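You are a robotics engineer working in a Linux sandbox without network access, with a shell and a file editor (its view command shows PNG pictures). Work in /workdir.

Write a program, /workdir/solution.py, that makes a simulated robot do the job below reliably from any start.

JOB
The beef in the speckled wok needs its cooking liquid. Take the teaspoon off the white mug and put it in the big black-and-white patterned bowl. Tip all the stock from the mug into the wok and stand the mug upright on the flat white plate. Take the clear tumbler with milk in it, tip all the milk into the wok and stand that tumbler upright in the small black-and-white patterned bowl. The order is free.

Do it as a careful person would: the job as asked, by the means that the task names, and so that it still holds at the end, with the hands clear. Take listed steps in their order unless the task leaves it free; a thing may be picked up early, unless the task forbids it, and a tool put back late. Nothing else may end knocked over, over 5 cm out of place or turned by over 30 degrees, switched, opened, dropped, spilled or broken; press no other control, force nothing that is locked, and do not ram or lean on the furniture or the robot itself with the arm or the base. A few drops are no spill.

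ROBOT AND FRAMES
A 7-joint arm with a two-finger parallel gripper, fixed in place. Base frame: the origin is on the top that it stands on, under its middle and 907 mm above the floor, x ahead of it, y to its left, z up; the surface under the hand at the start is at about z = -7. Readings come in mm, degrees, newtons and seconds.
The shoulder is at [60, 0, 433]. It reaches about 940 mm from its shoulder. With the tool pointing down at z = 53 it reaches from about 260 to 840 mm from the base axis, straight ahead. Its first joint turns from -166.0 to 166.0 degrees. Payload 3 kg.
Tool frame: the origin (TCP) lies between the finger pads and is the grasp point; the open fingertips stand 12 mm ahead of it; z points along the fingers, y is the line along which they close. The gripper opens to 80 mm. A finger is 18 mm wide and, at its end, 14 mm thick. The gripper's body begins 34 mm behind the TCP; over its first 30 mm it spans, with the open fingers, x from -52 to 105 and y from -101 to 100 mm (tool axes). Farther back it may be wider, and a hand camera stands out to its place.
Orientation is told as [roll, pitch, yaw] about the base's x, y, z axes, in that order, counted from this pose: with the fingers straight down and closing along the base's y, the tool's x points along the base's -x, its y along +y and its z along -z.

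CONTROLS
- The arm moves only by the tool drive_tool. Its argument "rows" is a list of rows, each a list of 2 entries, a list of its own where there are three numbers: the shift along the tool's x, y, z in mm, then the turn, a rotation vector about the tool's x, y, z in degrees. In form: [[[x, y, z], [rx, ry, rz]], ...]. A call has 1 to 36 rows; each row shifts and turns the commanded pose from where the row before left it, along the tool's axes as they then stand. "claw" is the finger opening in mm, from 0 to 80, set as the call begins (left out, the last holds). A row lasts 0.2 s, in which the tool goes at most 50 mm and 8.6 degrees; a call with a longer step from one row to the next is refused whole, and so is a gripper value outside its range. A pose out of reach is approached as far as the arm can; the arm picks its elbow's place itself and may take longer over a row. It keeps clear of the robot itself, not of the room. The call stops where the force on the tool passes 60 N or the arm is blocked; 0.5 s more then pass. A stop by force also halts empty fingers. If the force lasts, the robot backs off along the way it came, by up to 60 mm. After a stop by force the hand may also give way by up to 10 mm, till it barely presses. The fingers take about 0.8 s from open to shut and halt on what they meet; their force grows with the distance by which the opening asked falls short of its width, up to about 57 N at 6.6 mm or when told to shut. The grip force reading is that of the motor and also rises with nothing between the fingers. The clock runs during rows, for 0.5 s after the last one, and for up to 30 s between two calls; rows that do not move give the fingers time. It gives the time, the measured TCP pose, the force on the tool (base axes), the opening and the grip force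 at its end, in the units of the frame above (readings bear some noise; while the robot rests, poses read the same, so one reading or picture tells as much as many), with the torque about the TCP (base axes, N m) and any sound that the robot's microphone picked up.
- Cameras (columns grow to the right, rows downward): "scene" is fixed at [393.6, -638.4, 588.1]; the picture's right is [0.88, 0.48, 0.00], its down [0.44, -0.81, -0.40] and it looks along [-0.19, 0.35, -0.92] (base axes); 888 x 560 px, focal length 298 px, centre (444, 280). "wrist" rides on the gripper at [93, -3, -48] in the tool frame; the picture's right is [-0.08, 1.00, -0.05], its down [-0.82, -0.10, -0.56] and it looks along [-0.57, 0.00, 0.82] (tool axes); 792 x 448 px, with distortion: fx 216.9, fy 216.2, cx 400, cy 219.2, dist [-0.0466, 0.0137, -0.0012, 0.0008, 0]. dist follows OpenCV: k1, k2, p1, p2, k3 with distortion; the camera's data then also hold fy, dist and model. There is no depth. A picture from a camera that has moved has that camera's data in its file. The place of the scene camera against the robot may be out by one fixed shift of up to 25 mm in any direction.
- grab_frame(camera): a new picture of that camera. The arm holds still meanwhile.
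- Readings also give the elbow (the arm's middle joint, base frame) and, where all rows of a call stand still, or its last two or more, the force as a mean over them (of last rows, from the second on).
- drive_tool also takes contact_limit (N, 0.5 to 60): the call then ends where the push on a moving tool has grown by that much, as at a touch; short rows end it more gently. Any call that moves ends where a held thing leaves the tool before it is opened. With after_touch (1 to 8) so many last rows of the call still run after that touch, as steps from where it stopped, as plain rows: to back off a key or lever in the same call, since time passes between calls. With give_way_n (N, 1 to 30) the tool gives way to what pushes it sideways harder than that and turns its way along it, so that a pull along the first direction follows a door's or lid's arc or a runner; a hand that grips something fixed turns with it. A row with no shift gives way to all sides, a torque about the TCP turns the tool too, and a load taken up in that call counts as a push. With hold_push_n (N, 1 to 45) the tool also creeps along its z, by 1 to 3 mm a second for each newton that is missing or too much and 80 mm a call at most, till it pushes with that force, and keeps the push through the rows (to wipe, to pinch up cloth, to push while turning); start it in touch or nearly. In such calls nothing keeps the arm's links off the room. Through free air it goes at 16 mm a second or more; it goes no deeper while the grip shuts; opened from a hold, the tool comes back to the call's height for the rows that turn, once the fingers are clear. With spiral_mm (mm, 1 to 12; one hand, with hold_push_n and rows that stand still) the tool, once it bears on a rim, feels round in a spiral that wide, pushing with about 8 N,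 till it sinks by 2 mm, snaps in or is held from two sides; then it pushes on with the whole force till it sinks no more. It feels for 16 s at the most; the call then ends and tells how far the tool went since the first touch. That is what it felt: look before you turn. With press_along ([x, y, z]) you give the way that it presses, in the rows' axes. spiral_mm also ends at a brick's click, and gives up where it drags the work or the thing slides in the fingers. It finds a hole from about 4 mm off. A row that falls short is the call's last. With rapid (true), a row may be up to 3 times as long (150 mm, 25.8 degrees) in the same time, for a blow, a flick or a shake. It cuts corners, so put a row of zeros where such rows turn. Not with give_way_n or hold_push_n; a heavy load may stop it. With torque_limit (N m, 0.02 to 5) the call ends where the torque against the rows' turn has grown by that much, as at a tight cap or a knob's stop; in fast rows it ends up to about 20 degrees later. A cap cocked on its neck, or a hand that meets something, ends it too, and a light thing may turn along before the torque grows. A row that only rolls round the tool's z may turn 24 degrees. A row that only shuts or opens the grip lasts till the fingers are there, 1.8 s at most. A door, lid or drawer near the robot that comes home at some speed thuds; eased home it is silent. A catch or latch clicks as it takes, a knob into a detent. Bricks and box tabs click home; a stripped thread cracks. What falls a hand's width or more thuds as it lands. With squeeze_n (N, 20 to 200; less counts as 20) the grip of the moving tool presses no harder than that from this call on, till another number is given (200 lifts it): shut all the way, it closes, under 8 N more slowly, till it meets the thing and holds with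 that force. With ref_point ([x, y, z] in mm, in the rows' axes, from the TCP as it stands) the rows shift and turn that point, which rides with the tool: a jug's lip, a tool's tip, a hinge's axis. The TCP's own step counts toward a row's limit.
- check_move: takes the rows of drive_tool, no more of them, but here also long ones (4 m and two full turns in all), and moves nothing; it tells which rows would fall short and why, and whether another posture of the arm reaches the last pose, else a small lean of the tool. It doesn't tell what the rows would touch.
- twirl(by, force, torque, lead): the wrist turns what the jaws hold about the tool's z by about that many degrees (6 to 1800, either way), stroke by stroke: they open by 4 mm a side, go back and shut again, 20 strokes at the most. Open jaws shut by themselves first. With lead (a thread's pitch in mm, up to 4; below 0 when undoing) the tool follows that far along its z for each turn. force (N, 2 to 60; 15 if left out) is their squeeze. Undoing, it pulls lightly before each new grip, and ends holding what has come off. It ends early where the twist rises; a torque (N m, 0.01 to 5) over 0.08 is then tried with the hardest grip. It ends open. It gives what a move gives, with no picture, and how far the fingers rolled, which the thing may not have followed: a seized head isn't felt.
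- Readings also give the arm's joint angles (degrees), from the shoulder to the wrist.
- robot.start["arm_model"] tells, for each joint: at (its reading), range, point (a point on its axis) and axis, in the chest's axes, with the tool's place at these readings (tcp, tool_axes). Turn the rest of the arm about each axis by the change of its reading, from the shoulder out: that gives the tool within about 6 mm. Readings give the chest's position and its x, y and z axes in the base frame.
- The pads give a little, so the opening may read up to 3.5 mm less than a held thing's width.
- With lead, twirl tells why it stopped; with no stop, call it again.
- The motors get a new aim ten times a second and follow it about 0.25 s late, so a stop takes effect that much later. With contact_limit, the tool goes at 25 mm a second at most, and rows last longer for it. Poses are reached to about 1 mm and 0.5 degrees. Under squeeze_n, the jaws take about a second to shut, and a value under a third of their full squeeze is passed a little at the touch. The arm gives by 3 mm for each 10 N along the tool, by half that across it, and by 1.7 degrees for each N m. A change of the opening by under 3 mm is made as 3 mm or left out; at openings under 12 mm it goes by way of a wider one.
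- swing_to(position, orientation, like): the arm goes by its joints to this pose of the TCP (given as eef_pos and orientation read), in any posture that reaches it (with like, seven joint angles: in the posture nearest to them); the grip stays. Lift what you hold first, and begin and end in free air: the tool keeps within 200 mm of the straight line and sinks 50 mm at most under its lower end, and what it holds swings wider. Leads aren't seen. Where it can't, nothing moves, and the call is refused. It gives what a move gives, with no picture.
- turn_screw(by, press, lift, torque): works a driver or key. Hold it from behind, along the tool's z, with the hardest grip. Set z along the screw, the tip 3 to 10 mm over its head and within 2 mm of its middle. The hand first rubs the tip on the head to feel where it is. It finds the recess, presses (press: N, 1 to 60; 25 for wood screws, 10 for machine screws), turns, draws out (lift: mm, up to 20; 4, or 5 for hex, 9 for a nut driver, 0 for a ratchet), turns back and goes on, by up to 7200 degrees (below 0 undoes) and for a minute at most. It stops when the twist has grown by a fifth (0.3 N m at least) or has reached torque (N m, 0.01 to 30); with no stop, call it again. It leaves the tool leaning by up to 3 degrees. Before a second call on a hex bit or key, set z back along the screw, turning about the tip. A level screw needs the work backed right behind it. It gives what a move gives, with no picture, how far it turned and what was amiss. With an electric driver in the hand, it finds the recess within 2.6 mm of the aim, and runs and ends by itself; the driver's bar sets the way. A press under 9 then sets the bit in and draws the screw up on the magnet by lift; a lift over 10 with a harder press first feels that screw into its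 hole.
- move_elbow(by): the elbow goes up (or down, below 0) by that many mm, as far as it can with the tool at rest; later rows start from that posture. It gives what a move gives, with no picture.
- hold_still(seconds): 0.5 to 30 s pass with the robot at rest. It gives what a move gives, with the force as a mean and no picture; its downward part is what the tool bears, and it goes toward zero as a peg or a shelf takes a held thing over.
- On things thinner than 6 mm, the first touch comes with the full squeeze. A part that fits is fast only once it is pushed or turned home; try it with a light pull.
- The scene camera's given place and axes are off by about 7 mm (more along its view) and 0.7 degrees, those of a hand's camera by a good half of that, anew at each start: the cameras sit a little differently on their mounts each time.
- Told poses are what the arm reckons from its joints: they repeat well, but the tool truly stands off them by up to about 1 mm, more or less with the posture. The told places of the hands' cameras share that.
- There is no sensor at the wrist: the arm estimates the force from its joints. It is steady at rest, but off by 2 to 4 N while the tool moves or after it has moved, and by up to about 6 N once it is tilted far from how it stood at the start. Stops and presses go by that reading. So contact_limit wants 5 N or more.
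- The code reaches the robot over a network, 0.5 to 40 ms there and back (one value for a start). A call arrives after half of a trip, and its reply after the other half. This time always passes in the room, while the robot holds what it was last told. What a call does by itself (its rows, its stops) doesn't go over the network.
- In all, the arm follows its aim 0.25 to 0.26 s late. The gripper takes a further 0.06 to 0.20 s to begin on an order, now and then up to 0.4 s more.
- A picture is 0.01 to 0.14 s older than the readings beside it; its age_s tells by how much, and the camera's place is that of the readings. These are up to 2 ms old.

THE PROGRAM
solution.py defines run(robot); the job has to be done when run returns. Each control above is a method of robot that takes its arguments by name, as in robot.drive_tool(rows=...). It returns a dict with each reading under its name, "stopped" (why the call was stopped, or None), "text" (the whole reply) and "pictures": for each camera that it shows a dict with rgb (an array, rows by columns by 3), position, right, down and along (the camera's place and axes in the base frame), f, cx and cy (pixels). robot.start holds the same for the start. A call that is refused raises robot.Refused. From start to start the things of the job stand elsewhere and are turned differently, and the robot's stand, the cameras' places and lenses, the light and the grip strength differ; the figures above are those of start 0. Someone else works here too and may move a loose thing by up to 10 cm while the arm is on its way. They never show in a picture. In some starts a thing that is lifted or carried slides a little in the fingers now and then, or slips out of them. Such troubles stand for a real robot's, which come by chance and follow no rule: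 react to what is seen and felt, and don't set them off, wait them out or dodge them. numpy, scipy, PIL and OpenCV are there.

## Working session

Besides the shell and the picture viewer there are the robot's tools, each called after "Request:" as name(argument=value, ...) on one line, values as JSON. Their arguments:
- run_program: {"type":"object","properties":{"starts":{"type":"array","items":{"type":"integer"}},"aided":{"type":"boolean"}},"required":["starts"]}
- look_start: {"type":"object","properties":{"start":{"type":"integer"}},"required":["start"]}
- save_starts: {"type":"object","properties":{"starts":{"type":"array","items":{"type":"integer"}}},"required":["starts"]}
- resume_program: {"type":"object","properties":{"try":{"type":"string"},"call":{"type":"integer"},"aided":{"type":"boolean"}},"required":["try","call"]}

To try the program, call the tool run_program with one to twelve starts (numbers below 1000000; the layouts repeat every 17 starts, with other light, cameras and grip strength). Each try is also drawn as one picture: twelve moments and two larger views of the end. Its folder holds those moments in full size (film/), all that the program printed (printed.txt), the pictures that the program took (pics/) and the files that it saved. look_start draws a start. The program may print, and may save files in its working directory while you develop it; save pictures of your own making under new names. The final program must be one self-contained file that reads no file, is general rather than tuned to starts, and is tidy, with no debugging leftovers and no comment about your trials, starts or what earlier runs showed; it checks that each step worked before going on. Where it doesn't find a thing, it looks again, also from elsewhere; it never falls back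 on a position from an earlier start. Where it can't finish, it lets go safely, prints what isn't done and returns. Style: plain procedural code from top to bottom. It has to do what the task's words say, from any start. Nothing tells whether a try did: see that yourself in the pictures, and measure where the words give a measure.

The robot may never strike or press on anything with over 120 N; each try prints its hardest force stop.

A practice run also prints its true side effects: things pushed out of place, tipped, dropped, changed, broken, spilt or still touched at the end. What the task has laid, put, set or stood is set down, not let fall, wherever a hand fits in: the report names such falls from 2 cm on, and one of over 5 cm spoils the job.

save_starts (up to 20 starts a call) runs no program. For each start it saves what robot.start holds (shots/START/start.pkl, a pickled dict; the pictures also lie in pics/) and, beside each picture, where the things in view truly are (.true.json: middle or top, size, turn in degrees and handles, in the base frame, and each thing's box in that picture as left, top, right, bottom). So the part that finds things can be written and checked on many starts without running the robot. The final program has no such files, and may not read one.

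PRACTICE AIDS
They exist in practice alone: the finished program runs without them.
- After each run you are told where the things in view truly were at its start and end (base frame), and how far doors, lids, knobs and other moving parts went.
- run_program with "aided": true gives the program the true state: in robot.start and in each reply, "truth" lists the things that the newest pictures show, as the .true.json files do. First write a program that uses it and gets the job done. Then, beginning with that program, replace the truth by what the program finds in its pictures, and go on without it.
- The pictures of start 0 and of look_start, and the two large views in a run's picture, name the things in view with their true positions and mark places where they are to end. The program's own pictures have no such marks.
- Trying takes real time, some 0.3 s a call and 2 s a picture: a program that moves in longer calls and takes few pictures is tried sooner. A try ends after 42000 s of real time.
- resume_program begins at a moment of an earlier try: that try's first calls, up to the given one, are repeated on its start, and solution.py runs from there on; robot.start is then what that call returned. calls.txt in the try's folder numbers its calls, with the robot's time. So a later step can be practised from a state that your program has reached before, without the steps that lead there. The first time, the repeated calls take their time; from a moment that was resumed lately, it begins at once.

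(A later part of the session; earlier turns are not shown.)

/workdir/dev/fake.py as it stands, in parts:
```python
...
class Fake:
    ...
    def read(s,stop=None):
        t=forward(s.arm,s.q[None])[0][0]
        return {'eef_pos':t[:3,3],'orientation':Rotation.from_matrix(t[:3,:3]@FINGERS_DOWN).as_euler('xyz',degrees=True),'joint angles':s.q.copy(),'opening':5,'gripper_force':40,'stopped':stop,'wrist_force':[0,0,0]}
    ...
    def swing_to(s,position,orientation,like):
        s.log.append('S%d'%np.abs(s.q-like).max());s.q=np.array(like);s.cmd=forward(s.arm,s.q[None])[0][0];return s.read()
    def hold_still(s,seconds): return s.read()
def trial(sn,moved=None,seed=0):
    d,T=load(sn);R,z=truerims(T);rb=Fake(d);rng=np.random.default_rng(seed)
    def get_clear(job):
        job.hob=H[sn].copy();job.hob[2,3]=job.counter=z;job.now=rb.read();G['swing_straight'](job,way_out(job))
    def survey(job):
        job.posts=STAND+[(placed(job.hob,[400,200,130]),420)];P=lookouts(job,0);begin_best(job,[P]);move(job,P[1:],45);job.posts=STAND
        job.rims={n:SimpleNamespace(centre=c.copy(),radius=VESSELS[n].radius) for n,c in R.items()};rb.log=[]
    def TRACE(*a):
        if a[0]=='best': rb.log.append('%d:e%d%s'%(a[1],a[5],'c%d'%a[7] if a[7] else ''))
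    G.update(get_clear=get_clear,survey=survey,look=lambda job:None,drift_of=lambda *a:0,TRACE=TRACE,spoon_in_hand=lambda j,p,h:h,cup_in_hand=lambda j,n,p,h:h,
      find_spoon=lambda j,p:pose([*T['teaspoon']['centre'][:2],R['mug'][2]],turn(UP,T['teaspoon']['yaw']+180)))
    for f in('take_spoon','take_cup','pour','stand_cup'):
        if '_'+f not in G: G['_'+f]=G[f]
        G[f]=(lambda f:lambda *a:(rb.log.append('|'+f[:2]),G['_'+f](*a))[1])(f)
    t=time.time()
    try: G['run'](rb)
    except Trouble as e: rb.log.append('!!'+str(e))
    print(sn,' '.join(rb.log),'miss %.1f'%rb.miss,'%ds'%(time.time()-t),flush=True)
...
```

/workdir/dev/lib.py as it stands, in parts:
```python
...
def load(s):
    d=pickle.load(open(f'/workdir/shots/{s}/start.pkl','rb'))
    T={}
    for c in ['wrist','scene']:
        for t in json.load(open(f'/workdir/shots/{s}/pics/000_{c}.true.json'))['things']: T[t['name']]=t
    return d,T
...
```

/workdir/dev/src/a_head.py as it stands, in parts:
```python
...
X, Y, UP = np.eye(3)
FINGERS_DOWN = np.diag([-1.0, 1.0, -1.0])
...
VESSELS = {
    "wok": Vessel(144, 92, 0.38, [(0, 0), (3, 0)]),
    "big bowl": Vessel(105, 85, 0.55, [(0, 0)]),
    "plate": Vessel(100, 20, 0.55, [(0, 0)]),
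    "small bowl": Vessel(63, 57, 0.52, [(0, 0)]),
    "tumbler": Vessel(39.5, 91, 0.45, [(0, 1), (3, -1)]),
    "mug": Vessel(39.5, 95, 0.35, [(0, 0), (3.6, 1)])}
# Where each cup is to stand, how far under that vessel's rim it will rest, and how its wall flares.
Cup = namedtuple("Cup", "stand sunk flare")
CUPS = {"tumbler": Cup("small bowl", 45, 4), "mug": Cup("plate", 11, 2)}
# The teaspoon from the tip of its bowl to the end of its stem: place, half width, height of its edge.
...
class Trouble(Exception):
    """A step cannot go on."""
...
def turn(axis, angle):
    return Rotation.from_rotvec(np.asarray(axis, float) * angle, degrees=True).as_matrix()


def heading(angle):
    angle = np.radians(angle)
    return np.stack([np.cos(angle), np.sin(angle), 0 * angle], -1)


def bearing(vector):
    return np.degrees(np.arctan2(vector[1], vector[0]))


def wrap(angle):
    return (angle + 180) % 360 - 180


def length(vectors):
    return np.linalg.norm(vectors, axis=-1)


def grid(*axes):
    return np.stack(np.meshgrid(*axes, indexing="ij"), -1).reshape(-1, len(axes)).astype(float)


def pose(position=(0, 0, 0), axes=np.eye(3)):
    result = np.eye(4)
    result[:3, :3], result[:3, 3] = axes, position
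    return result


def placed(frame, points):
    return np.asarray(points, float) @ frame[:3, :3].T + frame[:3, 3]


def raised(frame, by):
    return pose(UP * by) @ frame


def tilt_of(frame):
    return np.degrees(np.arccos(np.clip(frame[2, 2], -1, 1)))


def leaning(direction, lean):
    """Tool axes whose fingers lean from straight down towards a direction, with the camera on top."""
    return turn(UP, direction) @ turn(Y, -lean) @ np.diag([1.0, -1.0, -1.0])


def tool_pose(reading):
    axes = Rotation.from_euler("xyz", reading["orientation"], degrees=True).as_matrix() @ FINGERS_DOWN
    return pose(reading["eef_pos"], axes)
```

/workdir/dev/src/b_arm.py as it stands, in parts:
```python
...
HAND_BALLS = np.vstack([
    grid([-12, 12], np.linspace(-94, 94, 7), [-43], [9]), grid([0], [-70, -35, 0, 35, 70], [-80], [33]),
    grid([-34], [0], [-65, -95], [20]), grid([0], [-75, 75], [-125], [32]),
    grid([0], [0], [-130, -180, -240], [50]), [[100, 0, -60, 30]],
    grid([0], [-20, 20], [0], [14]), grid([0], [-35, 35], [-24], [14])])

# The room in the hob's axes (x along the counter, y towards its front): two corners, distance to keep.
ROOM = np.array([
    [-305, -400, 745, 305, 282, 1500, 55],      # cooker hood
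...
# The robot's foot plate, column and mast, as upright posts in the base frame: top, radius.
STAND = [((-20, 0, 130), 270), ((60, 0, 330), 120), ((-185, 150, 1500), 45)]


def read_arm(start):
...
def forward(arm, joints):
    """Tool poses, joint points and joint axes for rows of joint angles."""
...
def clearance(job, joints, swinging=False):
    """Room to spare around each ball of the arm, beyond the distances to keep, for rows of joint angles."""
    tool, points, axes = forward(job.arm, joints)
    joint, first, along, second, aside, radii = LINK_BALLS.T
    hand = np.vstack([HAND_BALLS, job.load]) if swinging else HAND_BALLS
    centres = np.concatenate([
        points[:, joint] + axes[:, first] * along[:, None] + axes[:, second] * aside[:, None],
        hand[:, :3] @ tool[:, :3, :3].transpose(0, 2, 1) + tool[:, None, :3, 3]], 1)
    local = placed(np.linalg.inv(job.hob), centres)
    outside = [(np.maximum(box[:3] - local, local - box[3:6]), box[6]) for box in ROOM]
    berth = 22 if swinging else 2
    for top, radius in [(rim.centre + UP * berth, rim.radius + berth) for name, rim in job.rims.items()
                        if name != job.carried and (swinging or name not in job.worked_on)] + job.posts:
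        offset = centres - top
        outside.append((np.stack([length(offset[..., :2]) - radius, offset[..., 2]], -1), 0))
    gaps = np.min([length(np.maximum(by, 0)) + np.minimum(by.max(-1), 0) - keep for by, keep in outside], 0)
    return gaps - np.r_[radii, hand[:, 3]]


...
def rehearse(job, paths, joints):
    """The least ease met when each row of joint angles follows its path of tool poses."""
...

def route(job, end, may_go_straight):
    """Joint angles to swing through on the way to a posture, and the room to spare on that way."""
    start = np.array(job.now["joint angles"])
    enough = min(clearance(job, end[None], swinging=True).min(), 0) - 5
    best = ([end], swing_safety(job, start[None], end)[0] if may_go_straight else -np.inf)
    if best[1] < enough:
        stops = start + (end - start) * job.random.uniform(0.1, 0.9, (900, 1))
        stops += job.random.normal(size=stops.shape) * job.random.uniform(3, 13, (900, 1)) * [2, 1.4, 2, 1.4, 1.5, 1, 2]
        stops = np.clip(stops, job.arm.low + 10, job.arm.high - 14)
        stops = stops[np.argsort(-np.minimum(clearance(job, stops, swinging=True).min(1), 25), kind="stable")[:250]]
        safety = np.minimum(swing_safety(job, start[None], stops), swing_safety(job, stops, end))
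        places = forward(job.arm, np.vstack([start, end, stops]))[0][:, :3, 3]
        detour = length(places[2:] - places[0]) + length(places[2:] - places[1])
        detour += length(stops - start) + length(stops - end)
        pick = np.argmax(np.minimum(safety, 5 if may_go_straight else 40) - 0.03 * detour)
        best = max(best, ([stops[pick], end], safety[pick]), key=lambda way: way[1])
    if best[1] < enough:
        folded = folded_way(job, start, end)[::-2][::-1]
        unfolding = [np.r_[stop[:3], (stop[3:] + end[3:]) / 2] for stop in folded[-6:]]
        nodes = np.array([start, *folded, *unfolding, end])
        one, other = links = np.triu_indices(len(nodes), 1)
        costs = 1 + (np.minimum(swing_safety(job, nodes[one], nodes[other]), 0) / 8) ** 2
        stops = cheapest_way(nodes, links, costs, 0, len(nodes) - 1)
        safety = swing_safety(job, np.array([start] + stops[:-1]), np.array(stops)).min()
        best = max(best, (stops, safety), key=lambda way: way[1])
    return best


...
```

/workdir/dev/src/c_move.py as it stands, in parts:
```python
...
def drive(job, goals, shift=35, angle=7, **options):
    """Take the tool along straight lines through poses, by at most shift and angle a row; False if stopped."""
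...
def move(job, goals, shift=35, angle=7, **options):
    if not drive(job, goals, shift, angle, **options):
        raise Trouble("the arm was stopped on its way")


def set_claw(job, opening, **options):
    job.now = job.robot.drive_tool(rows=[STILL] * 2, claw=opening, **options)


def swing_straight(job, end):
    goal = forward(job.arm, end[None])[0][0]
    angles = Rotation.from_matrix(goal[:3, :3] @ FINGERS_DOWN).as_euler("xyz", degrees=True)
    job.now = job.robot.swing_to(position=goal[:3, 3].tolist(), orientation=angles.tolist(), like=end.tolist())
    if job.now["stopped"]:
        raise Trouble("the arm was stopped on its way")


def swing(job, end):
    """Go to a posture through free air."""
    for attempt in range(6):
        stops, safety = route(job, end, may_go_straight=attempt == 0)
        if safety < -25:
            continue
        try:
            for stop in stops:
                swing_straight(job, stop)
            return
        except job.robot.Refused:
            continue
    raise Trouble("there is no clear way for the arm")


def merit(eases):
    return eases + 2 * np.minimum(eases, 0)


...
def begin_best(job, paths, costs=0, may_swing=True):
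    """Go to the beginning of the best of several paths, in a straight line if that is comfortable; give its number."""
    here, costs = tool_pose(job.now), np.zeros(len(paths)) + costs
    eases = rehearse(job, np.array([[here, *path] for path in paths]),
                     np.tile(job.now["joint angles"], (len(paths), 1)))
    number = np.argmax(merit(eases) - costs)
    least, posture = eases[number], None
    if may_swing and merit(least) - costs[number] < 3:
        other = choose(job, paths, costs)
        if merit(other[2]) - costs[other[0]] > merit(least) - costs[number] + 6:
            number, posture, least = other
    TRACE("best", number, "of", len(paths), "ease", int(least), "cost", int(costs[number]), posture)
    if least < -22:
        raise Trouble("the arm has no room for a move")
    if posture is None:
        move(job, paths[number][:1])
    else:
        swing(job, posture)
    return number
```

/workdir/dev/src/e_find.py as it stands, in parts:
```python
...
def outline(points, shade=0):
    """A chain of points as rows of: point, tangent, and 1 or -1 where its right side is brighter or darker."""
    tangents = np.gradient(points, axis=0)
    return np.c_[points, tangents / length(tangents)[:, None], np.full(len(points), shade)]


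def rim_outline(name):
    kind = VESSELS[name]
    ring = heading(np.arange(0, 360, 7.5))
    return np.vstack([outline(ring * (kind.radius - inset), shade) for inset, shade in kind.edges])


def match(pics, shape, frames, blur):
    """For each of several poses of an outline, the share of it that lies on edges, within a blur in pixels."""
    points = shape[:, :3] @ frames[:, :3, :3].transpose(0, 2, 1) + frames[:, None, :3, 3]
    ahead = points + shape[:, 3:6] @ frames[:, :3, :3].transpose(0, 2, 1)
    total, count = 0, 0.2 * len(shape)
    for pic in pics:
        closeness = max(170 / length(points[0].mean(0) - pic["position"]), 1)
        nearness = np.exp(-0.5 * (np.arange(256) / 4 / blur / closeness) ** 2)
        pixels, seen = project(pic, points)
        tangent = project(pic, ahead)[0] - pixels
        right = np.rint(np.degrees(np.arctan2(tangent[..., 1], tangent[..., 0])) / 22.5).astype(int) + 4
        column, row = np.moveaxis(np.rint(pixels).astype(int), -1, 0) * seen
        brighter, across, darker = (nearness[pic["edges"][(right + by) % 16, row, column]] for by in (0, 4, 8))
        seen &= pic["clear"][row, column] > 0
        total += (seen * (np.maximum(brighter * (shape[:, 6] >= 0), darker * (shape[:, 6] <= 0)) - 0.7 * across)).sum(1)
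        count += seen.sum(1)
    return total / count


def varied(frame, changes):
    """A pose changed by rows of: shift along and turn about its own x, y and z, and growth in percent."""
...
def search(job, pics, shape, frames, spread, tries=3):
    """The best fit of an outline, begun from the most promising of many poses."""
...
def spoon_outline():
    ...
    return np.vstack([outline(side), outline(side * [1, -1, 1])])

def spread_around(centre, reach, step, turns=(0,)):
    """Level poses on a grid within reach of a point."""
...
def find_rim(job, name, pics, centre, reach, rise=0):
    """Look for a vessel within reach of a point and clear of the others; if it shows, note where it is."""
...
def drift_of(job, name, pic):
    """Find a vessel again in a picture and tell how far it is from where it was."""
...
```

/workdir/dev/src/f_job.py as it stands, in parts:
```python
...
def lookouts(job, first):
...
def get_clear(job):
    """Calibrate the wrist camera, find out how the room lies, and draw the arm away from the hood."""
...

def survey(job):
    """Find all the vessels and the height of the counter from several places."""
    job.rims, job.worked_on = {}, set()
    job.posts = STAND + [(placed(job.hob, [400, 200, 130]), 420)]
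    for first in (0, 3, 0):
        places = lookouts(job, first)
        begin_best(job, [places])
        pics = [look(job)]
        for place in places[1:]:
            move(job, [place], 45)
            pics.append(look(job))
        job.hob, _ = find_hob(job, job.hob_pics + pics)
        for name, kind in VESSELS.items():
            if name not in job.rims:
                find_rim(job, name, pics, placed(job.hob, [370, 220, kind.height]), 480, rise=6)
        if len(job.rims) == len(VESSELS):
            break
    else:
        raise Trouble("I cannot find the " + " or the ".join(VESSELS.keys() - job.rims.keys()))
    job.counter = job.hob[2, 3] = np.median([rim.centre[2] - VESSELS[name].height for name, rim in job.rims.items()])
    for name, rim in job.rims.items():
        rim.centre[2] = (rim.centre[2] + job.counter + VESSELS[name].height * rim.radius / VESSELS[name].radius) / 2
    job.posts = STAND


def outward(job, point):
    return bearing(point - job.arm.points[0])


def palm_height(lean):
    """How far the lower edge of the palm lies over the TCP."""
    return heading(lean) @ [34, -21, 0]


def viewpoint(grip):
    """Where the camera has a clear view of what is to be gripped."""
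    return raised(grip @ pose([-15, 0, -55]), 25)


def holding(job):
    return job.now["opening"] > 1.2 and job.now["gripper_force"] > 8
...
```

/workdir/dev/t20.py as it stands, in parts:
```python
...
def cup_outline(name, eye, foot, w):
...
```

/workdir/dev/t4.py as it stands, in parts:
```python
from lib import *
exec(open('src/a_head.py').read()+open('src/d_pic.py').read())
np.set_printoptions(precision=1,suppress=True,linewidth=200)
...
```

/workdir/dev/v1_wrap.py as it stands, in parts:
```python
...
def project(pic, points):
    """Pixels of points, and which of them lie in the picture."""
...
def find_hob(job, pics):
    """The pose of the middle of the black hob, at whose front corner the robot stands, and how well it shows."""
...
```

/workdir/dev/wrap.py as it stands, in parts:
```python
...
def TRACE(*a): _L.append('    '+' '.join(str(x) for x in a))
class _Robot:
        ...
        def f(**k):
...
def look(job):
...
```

View /workdir/dev/o.png

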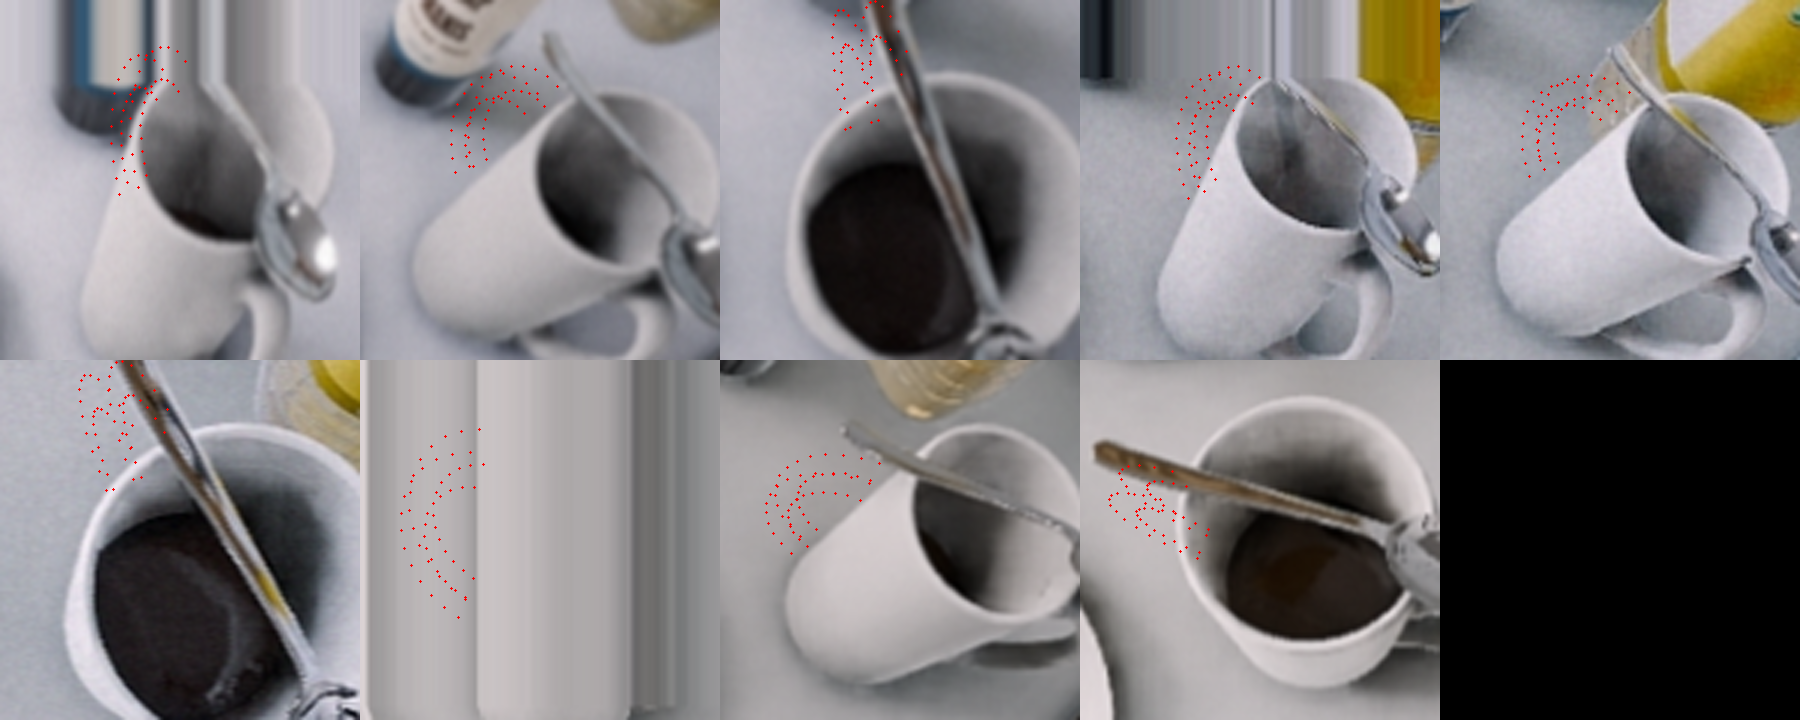

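```bash
cd /workdir/dev && python - <<'E'
s=open('src/a_head.py').read()
s=s.replace('''# Where each cup is to stand, how far under that vessel's rim it will rest, and how its wall flares.
Cup = namedtuple("Cup", "stand sunk flare")
CUPS = {"tumbler": Cup("small bowl", 45, 4), "mug": Cup("plate", 11, 2)}''','''# Where each cup is to stand, how far under that vessel's rim it will rest, and the radius of its foot.
Cup = namedtuple("Cup", "stand sunk foot")
CUPS = {"tumbler": Cup("small bowl", 45, 32.5), "mug": Cup("plate", 11, 36.5)}''')
open('src/a_head.py','w').write(s)

s=open('src/b_arm.py').read()
s=s.replace('''
# The room in the hob's axes''','''# Balls that cover what is carried, in its own axes.
SPOON_BALLS = grid(range(-15, 61, 15), [0], [5], [11])
CUP_BALLS = grid([-15, 15], [-15, 15], [-20, -55], [22])

# The room in the hob's axes''')
s=s.replace('''    hand = np.vstack([HAND_BALLS, job.load]) if swinging else HAND_BALLS
''','''    hand, ignored = HAND_BALLS, set() if swinging else job.worked_on
    if job.load:
        balls = CUP_BALLS if job.load.name in CUPS else SPOON_BALLS
        hand = np.vstack([hand, np.c_[placed(np.linalg.inv(job.load.grip), balls[:, :3]), balls[:, 3]]])
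        ignored = ignored | {job.load.name}
''').replace("if name != job.carried and (swinging or name not in job.worked_on)]","if name not in ignored]")
s=s.replace('def route(job, end, may_go_straight):','def route(job, end):').replace(' if may_go_straight else -np.inf','').replace('5 if may_go_straight else 40','5').replace('.min(1), 25), kind','.min(1), 10), kind')
open('src/b_arm.py','w').write(s)

s=open('src/c_move.py').read()
a=s.index('def swing_straight');b=s.index('def merit')
s=s[:a]+'''def swing_straight(job, end):
    """Go to a posture by turning all joints evenly; where that is refused, lead the tool along the same track."""
    joints = np.array([job.now["joint angles"]])
    track = forward(job.arm, np.linspace(joints[0], end, 12))[0]
    angles = Rotation.from_matrix(track[-1, :3, :3] @ FINGERS_DOWN).as_euler("xyz", degrees=True)
    try:
        job.now = job.robot.swing_to(position=track[-1, :3, 3].tolist(), orientation=angles.tolist(), like=end.tolist())
    except job.robot.Refused:
        if rehearse(job, track[None], joints)[0] > LEAST_EASE:
            drive(job, track[1:], 35, 8.4)
    if job.now["stopped"]:
        raise Trouble("the arm was stopped on its way")
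    return np.abs(end - job.now["joint angles"]).max() < 15


def swing(job, end):
    """Go to a posture through free air."""
    for attempt in range(8):
        stops, safety = route(job, end)
        if safety > LEAST_EASE - 2 * attempt and all(swing_straight(job, stop) for stop in stops):
            return
    raise Trouble("there is no clear way for the arm")


'''+s[b:]
s=s.replace('if least < -22:','if least < LEAST_EASE:')
open('src/c_move.py','w').write(s)
s=open('src/b_arm.py').read()
s=s.replace('''((-185, 150, 1500), 45)]
''','''((-185, 150, 1500), 45)]
LEAST_EASE = -22  # how far a move may eat into the distances to keep
''')
open('src/b_arm.py','w').write(s)

s=open('src/e_find.py').read()
s=s.replace('''def match(pics''','''def cup_outline(name, eye):
    """The rim of a cup and the outline of its body, for an eye at a place in the cup's axes."""
    kind = VESSELS[name]
    half = np.degrees(np.arccos(min(kind.radius / length(eye[:2]), 0.9)))
    arc = heading(bearing(eye) + np.linspace(-half, half, 24))
    foot = arc * CUPS[name].foot - UP * kind.height
    sides = [outline(np.linspace(foot[end], arc[end] * kind.radius, 14)) for end in (0, -1)]
    return np.vstack([rim_outline(name), outline(foot), *sides])


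def handle_outline():
    arc = heading(np.linspace(-75, 75, 14))[:, [0, 2, 1]]
    return np.vstack([outline(arc * size + [40, side, -42]) for size in ([37, 0, 31], [28, 0, 22]) for side in (-3, 3)])


def match(pics''',1)
open('src/e_find.py','w').write(s)

s=open('src/f_job.py').read()
a=s.index('def survey')
s=s[:a]+'''def survey(job):
    """Find the vessels and the height of the counter, from more places if one of them does not show."""
    job.rims = {name: rim for name, rim in job.rims.items() if name in job.settled}
    job.worked_on, job.posts = set(), STAND + [(placed(job.hob, [400, 200, 130]), 420)]
    for first in (0, 3):
        places = lookouts(job, first)
        begin_best(job, [places])
        pics = [look(job)]
        for place in places[1:]:
            move(job, [place], 45)
            pics.append(look(job))
        job.hob, _ = find_hob(job, job.hob_pics + pics)
        for name, kind in VESSELS.items():
            if name not in job.rims:
                find_rim(job, name, pics, placed(job.hob, [370, 220, kind.height]), 480, rise=6)
        if len(job.rims) == len(VESSELS):
            break
    else:
        raise Trouble("I cannot find the " + " or the ".join(VESSELS.keys() - job.rims.keys()))
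    job.counter = job.hob[2, 3] = np.median([rim.centre[2] - VESSELS[name].height for name, rim in job.rims.items()])
    for name, rim in job.rims.items():
        rim.centre[2] = (rim.centre[2] + rim_height(job, name, rim.centre)) / 2
    turns = np.arange(0, 360, 4)
    job.handle = turns[match(pics, handle_outline(), spread_around(job.rims["mug"].centre, 0, 1, turns), 1.5).argmax()]
    job.posts = STAND


def on_stand(job, name, place):
    stand = job.rims[CUPS[name].stand]
    return length((place - stand.centre)[:2]) < 0.4 * stand.radius


def rim_height(job, name, place):
    """How high the rim of a vessel lies when it stands at a place."""
    floor = job.counter
    if name in CUPS and on_stand(job, name, place):
        floor = job.rims[CUPS[name].stand].centre[2] - CUPS[name].sunk
    return floor + VESSELS[name].height * job.rims[name].radius / VESSELS[name].radius


def outward(job, point):
    return bearing(point - job.arm.points[0])


def palm_height(lean):
    """How far the lower edge of the palm lies over the TCP."""
    return heading(lean) @ [34, -21, 0]


def viewpoint(grip):
    """Where the camera has a clear view of what is to be gripped."""
    return raised(grip @ pose([-15, 0, -55]), 25)


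def holding(job):
    return job.now["opening"] > 1.2 and job.now["gripper_force"] > 8


def pick_up(job, name, place, grip):
    """Shut the fingers on a thing at a place and lift it a little; grip is the tool's pose in the thing's axes."""
    set_claw(job, 0)
    job.load = SimpleNamespace(name=name, origin=place, grip=grip)
    if holding(job):
        move(job, [raised(place @ grip, 25)], 8)
    if not holding(job):
        raise Trouble(f"the {name} is not in the fingers")


def release(job):
    set_claw(job, min(job.now["opening"] + (20 if job.load.name in CUPS else 8), 80))
    job.load = None


# ---------------------------------------------------------------- the teaspoon

def find_spoon(job, pic):
    frames = spread_around(job.rims["mug"].centre, 30, 5, range(0, 360, 6))
    spoon, scale, score = search(job, [pic], spoon_outline(), frames, [4, 3, 0, 0, 0, 4, 2], 5)
    TRACE("spoon", spoon[:3, 3], int(bearing(spoon[:3, 0])), "%.3f %.2f" % (scale, score))
    if score < 0.45:
        raise Trouble("the teaspoon is not to be seen")
    return spoon


def take_spoon(job):
    """Grip the spoon across its bowl and lift it."""
    job.worked_on = {"mug"}
    centre = job.rims["mug"].centre
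    begin_best(job, [[viewpoint(pose(centre, leaning(outward(job, centre) + by, 35)))] for by in (-20, 0, 20)])
    pic = look(job)
    drift_of(job, "mug", pic)
    for _ in range(4):
        spoon = find_spoon(job, pic)
        grips = [pose([-48, 0, 10.5], leaning(0, lean)) for lean in (45, 37, 28)]
        paths = [[raised(spoon @ grip, by) for by in (45, 0, 75)] for grip in grips]
        grip = grips[begin_best(job, paths, [0, 10, 24])]
        pic = look(job)
        if drift_of(job, "mug", pic) > 10:
            continue
        spoon = find_spoon(job, pic)
        if drive(job, [spoon @ grip], claw=50, contact_limit=8) and drift_of(job, "mug", look(job)) < 5:
            pick_up(job, "teaspoon", spoon, grip)
            move(job, [raised(spoon @ grip, 75)], 20)
            return
        move(job, [raised(spoon @ grip, 60)], 15)
        pic = look(job)
        drift_of(job, "mug", pic)
    raise Trouble("I cannot get hold of the teaspoon")


def laying_pose(job, direction):
    """Where the tool holds the spoon aslant in the big bowl, its free end on the bottom."""
    bowl = job.rims["big bowl"]
    ends = placed(np.linalg.inv(job.load.grip), [[-70, 0, 6], [-47, 0, 0], [70, 0, -2]])
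    for lean in range(45, 9, -1):
        tool = pose(bowl.centre - heading(direction) * 0.63 * bowl.radius + UP * (5 - palm_height(lean)),
                    leaning(direction, lean))
        if placed(tool, ends)[:, 2].min() < job.counter + 16:
            break
    return tool


def laying_paths(job):
    paths = []
    for direction in outward(job, job.rims["big bowl"].centre) + np.array([-40, -20, 0, 20, 40, 60]):
        lay = laying_pose(job, direction)
        paths.append([pose(lay[:3, 3] + UP * 95, leaning(direction, 38)), raised(lay, 35), lay])
    return paths


def move_spoon(job):
    take_spoon(job)
    job.worked_on = {"big bowl"}
    for _ in range(4):
        number = begin_best(job, laying_paths(job))
        if drift_of(job, "big bowl", look(job)) < 15:
            break
    above, near, lay = laying_paths(job)[number]
    move(job, [near, raised(lay, 15)], 20, 5)
    drive(job, [lay], 3, contact_limit=6)
    spoon = raised(lay @ np.linalg.inv(job.load.grip), -15)
    release(job)
    move(job, [near, above], 20)
    frames = varied(spoon, grid(range(-10, 31, 5), range(-20, 21, 4), [0], [0], [-8], range(-30, 31, 6), [0]))
    found, _, score = search(job, [look(job)], spoon_outline(), frames, [4, 3, 5, 0, 6, 4, 0])
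    TRACE("laid", found[:3, 3], "%.2f" % score)


# ---------------------------------------------------------------- the cups

# Stages of pouring: the cup's tilt, the height of its lip over the wok's rim, the share done of its turn to the mouth.
POURING = [(0, 123, 0.6), (55, 93, 0.8), (75, 68, 0.9), (95, 50, 1), (115, 58, 1)]


def pouring_poses(job, name, direction, mouth):
    """Poses of a cup, which was lifted facing a direction, that tip it over the wok towards mouth."""
    spot = job.rims["wok"].centre - heading(mouth) * 25 + job.hob[:3, 1] * 15
    return np.array([pose(spot + UP * height, turn(UP, direction + (mouth - direction) * share) @ turn(Y, tilt))
                     @ pose(-X * job.rims[name].radius) for tilt, height, share in POURING])


def at_carrying_height(job, cup):
    return raised(cup, job.rims["wok"].centre[2] + POURING[0][1] - cup[2, 3])


def mouths(job, direction):
    return direction + wrap(bearing(job.hob[:3, 0]) + np.array([-170, -140, 70]) - direction)


def take_cup(job, name):
    """Pinch a cup's rim in a way that also lets it be poured, and lift it."""
    job.worked_on = {name, "wok"}
    flare = np.degrees((VESSELS[name].radius - CUPS[name].foot) / VESSELS[name].height)
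    for _ in range(4):
        rim = job.rims[name]
        options, paths, costs = [], [], []
        for side, by, lean in product((1, -1), (-40, -20, 0, 20), (25, 35)):
            direction = outward(job, rim.centre) + by
            if name == "mug" and abs(wrap(direction + 90 * side - job.handle)) < 50:
                continue
            cup = pose(rim.centre, turn(UP, direction))
            grip = pose([0, side * (rim.radius - 4), 5 - palm_height(lean)], turn(X, -side * flare) @ leaning(0, lean))
            lifting = [viewpoint(cup @ grip), cup @ grip, at_carrying_height(job, cup) @ grip]
            for mouth in mouths(job, direction):
                options.append((direction, grip))
                paths.append(lifting if name in job.emptied else [*lifting, *pouring_poses(job, name, direction, mouth) @ grip])
                costs.append(1.5 * (lean - 25))
        direction, grip = options[begin_best(job, paths, costs)]
        if drift_of(job, name, look(job)) > 15:
            continue
        cup = pose(job.rims[name].centre, turn(UP, direction))
        move(job, [raised(cup @ grip, 24 - grip[2, 3])], 15, claw=32)
        if drive(job, [cup @ grip], contact_limit=8) and find_rim(job, name, [look(job)], cup[:3, 3], 0):
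            if length(job.rims[name].centre - cup[:3, 3]) < 5:
                pick_up(job, name, cup, grip)
                return
        move(job, [raised(cup @ grip, 45), viewpoint(cup @ grip)], 15)
    raise Trouble(f"I cannot get hold of the {name}")


def look_at_load(job):
    """Note how the cup sits in the fingers now, and give a picture without the part that the cup hides."""
    name, pic = job.load.name, look(job)
    pivot = pose(job.load.grip[:3, 3])
    cup = pic["tool"] @ np.linalg.inv(job.load.grip)
    shape = cup_outline(name, placed(np.linalg.inv(cup), pic["position"]))
    shape[:, :3] -= pivot[:3, 3]
    frames = varied(cup @ pivot, grid([0], [0], range(-12, 7, 2), [0], range(-36, 37, 3), [0], [0]))
    frame, _, score = search(job, [pic], shape, frames, [3, 1, 3, 2, 5, 0, 1])
    TRACE("in hand", "%.2f" % score, (np.linalg.inv(cup @ pivot) @ frame)[:3, 3], Rotation.from_matrix((np.linalg.inv(cup) @ frame)[:3, :3]).as_rotvec(degrees=True)[:2])
    if not holding(job):
        raise Trouble(f"the {name} is not in the fingers")
    if score > 0.35:
        cup = frame @ np.linalg.inv(pivot)
        job.load.grip = np.linalg.inv(cup) @ pic["tool"]
    ring = heading(np.arange(0, 360, 20)) * (job.rims[name].radius + 3)
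    corners = project(pic, placed(cup, np.vstack([ring, ring - UP * VESSELS[name].height])))[0]
    cv2.fillConvexPoly(pic["clear"], cv2.convexHull(corners.astype(np.int32)), 0)
    return pic


def lift_load(job):
    """Bring what is held level and to the height at which it clears all vessels; give the direction it faces."""
    thing = tool_pose(job.now) @ np.linalg.inv(job.load.grip)
    direction = bearing(thing[:3, 1]) - 90
    move(job, [at_carrying_height(job, pose(thing[:3, 3], turn(UP, direction))) @ job.load.grip], 20, 5)
    return direction


def pour(job, name):
    job.worked_on = {"wok"}
    direction = lift_load(job)
    for _ in range(4):
        plans = [pouring_poses(job, name, direction, mouth) @ job.load.grip for mouth in mouths(job, direction)]
        mouth = mouths(job, direction)[begin_best(job, plans, may_swing=False)]
        if drift_of(job, "wok", look_at_load(job)) < 15:
            break
    stages = pouring_poses(job, name, direction, mouth)
    move(job, stages[:2] @ job.load.grip, 25, 6)
    look_at_load(job)
    move(job, stages[2:] @ job.load.grip, 12, 3.2)
    for _ in range(3):
        job.now = job.robot.hold_still(seconds=2)
        look_at_load(job)
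        if tilt_of(tool_pose(job.now) @ np.linalg.inv(job.load.grip)) > 105:
            job.emptied.add(name)
            break
        begin_best(job, [stages[-1:] @ job.load.grip], may_swing=False)
    move(job, stages[1::-1] @ job.load.grip, 35, 8)
    if name not in job.emptied:
        raise Trouble(f"the {name} does not tip far enough")


def stand_cup(job, name):
    stand, sunk, _ = CUPS[name]
    job.worked_on = {name, stand}
    lift_load(job)

    def resting(direction):
        centre = job.rims[stand].centre
        return pose([*centre[:2], rim_height(job, name, centre)], turn(UP, direction))

    for _ in range(4):
        directions = outward(job, job.rims[stand].centre) + np.arange(-90, 31, 15)
        aside = pose([-45, -0.5 * job.load.grip[1, 3], 0])
        paths = [[at_carrying_height(job, cup) @ aside, raised(cup, sunk + 25), raised(cup, -5)] @ job.load.grip
                 for cup in map(resting, directions)]
        direction = directions[begin_best(job, paths)]
        if drift_of(job, stand, look_at_load(job)) < 15:
            break
    move(job, [raised(resting(direction), by) for by in (sunk + 25, 20)] @ job.load.grip, 20)
    pic = look_at_load(job)
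    find_rim(job, stand, [pic], job.rims[stand].centre, 0)
    rest = resting(direction) @ job.load.grip
    move(job, [raised(rest, 12)], 6, 3)
    if drive(job, [raised(rest, -12)], 2, contact_limit=6):
        raise Trouble(f"nothing bears the {name}")
    job.rims[name].centre = (tool_pose(job.now) @ np.linalg.inv(job.load.grip))[:3, 3]
    release(job)
    move(job, [raised(rest, 45), viewpoint(rest)], 15)
    pic = look(job)
    drift_of(job, name, pic)
    find_rim(job, stand, [pic], job.rims[stand].centre, 0)
    job.settled |= {name, stand}


def move_cup(job, name):
    take_cup(job, name)
    if name not in job.emptied:
        pour(job, name)
    stand_cup(job, name)


# ---------------------------------------------------------------- the whole job

def back_off(job):
    """Put what is still held back where it came from, and draw the hand away."""
    if job.load and holding(job):
        lift_load(job)
        home = job.load.origin
        drive(job, [at_carrying_height(job, home), raised(home, 15)] @ job.load.grip, 25, 6)
        drive(job, [raised(tool_pose(job.now), -250)], 3, contact_limit=6)
    if job.load:
        release(job)
    here = tool_pose(job.now)
    drive(job, [raised(here, max(job.counter + 160 - here[2, 3], 0))], 15)


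def run(robot):
    job = SimpleNamespace(robot=robot, arm=read_arm(robot.start), now=robot.start, counter=-6, rims={}, posts=STAND,
                          worked_on=set(), emptied=set(), settled=set(), load=None, camera_shift=np.zeros(3),
                          random=np.random.default_rng(0))
    get_clear(job)
    for _ in range(3):
        try:
            survey(job)
            if "teaspoon" not in job.settled:
                move_spoon(job)
                job.settled.add("teaspoon")
            for name in CUPS:
                if name not in job.settled:
                    move_cup(job, name)
            break
        except Trouble as trouble:
            print("Trouble:", trouble)
            TRACE("TROUBLE", trouble)
            back_off(job)
'''
open('src/f_job.py','w').write(s)
s=open('fake.py').read()
s=s.replace("spoon_in_hand=lambda j,p,h:h,cup_in_hand=lambda j,n,p,h:h,","look_at_load=lambda j:None,find_rim=lambda *a,**k:True,search=lambda j,p,s,f,*a:(f[0],1,1),").replace("for n,c in R.items()};rb.log=[]","for n,c in R.items()};job.handle=T['mug']['yaw'];rb.log=[x for x in rb.log if rb.log[-1][0]=='!']").replace("        if a[0]=='best'","        if a[0]=='TROUBLE': rb.log.append('!!'+str(a[1]));raise Trouble('')\n        if a[0]=='best'")
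open('fake.py','w').write(s)
E
export OMP_NUM_THREADS=1; (python fake.py 0 1 2 3 4 5 6 7 8 > /tmp/a & python fake.py 9 10 11 12 13 14 15 16 > /tmp/b; wait; cat /tmp/a /tmp/b); ./build.sh wrap.py
```

```text
0 |ta 0:e25 1:e25c10 0:e12 |ta 0:e10 |po 0:e10 |st 4:e22 |ta 0:e3 |po 0:e3 |st 6:e16 miss 0.3 1s
1 |ta 0:e13 0:e13 S57 S30 3:e14 |ta 0:e9 S50 S99 |po 0:e9 |st 0:e21 S62 |ta 6:e1 |po 0:e0 |st 6:e21 S18 S57 miss 0.3 11s
2 |ta 0:e23 0:e13 S157 S62 4:e10 |ta 0:e23 S156 S94 |po 0:e23 |st 0:e21 |ta 6:e6 |po 0:e15 |st 5:e8 miss 0.3 7s
3 |ta 0:e21 0:e14 S42 S29 3:e14 |ta 0:e14 S65 S36 |po 0:e14 |st 0:e21 |ta 9:e7c15 |po 0:e9 |st 6:e21 S40 S41 miss 0.3 11s
4 |ta 0:e21 0:e5 1:e14 |ta 0:e3 |po 0:e3 |st 5:e22 |ta 9:e10c15 S44 |po 0:e10 |st 5:e8 miss 0.3 6s
5 |ta 0:e25 0:e3 1:e14 |ta 6:e23 S56 |po 0:e24 |st 0:e21 |ta 9:e8c15 S66 |po 0:e9 |st 7:e9 S29 S65 miss 0.3 8s
6 |ta 0:e23 0:e15 S42 S175 5:e14 |ta 0:e16 S153 S79 |po 0:e16 |st 0:e21 |ta 6:e10 |po 0:e10 |st 7:e11 S23 S68 miss 0.3 6s
7 |ta 0:e25 0:e13 S88 S139 1:e14 S188 |ta 6:e24 S73 |po 0:e24 |st 5:e22 |ta 15:e14c15 |po 0:e14 |st 6:e18 miss 0.3 10s
8 |ta 0:e14 0:e12 S63 S41 2:e14 |ta 6:e-6 S108 S65 |po 0:e-6 |st 0:e21 |ta 6:e-5 |po 0:e-5 |st 5:e6 miss 0.3 10s
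9 |ta 0:e25 0:e13 S45 S31 3:e14 |ta 6:e25 S77 S30 |po 0:e25 |st 0:e21 |ta 6:e7 |po 0:e12 |st 7:e10 S42 S43 miss 0.3 9s
10 |ta 0:e10 0:e14 S137 S33 2:e14 |ta 0:e1 S79 S44 |po 0:e1 |st 2:e20 |ta 6:e3 S61 |po 0:e1 |st 5:e4 miss 0.3 10s
11 |ta 0:e23 0:e18 3:e14 |ta 6:e13 S37 S59 |po 0:e13 |st 0:e21 |ta 6:e13 |po 0:e13 |st 7:e15 S38 S64 miss 0.3 6s
12 |ta 0:e19 1:e15c10 1:e12 |ta 0:e9 |po 0:e9 |st 5:e22 |ta 12:e3 S39 |po 0:e6 |st 6:e13 miss 0.3 6s
13 |ta 0:e25 0:e17 S211 1:e14 S61 S128 |ta 0:e3 |po 0:e3 |st 0:e20 S32 |ta 12:e18 S131 |po 0:e18 |st 6:e11 miss 0.3 4s
14 |ta 0:e17 0:e13 S183 S45 1:e14 S177 |ta 0:e5 S68 S20 |po 0:e5 |st 0:e21 |ta 6:e1 |po 0:e1 |st 5:e16 miss 0.3 9s
15 |ta 0:e14 0:e13 S49 S35 3:e14 |ta 0:e15 S49 S95 |po 0:e15 |st 2:e21 |ta 9:e12c15 |po 0:e12 |st 7:e21 S38 S68 miss 0.3 10s
16 |ta 0:e20 0:e6 3:e14 |ta 12:e10 S32 S26 |po 0:e10 |st 4:e22 |ta 15:e14c15 S74 |po 0:e14 |st 6:e21 miss 0.3 7s
1057 ../solution.py
```

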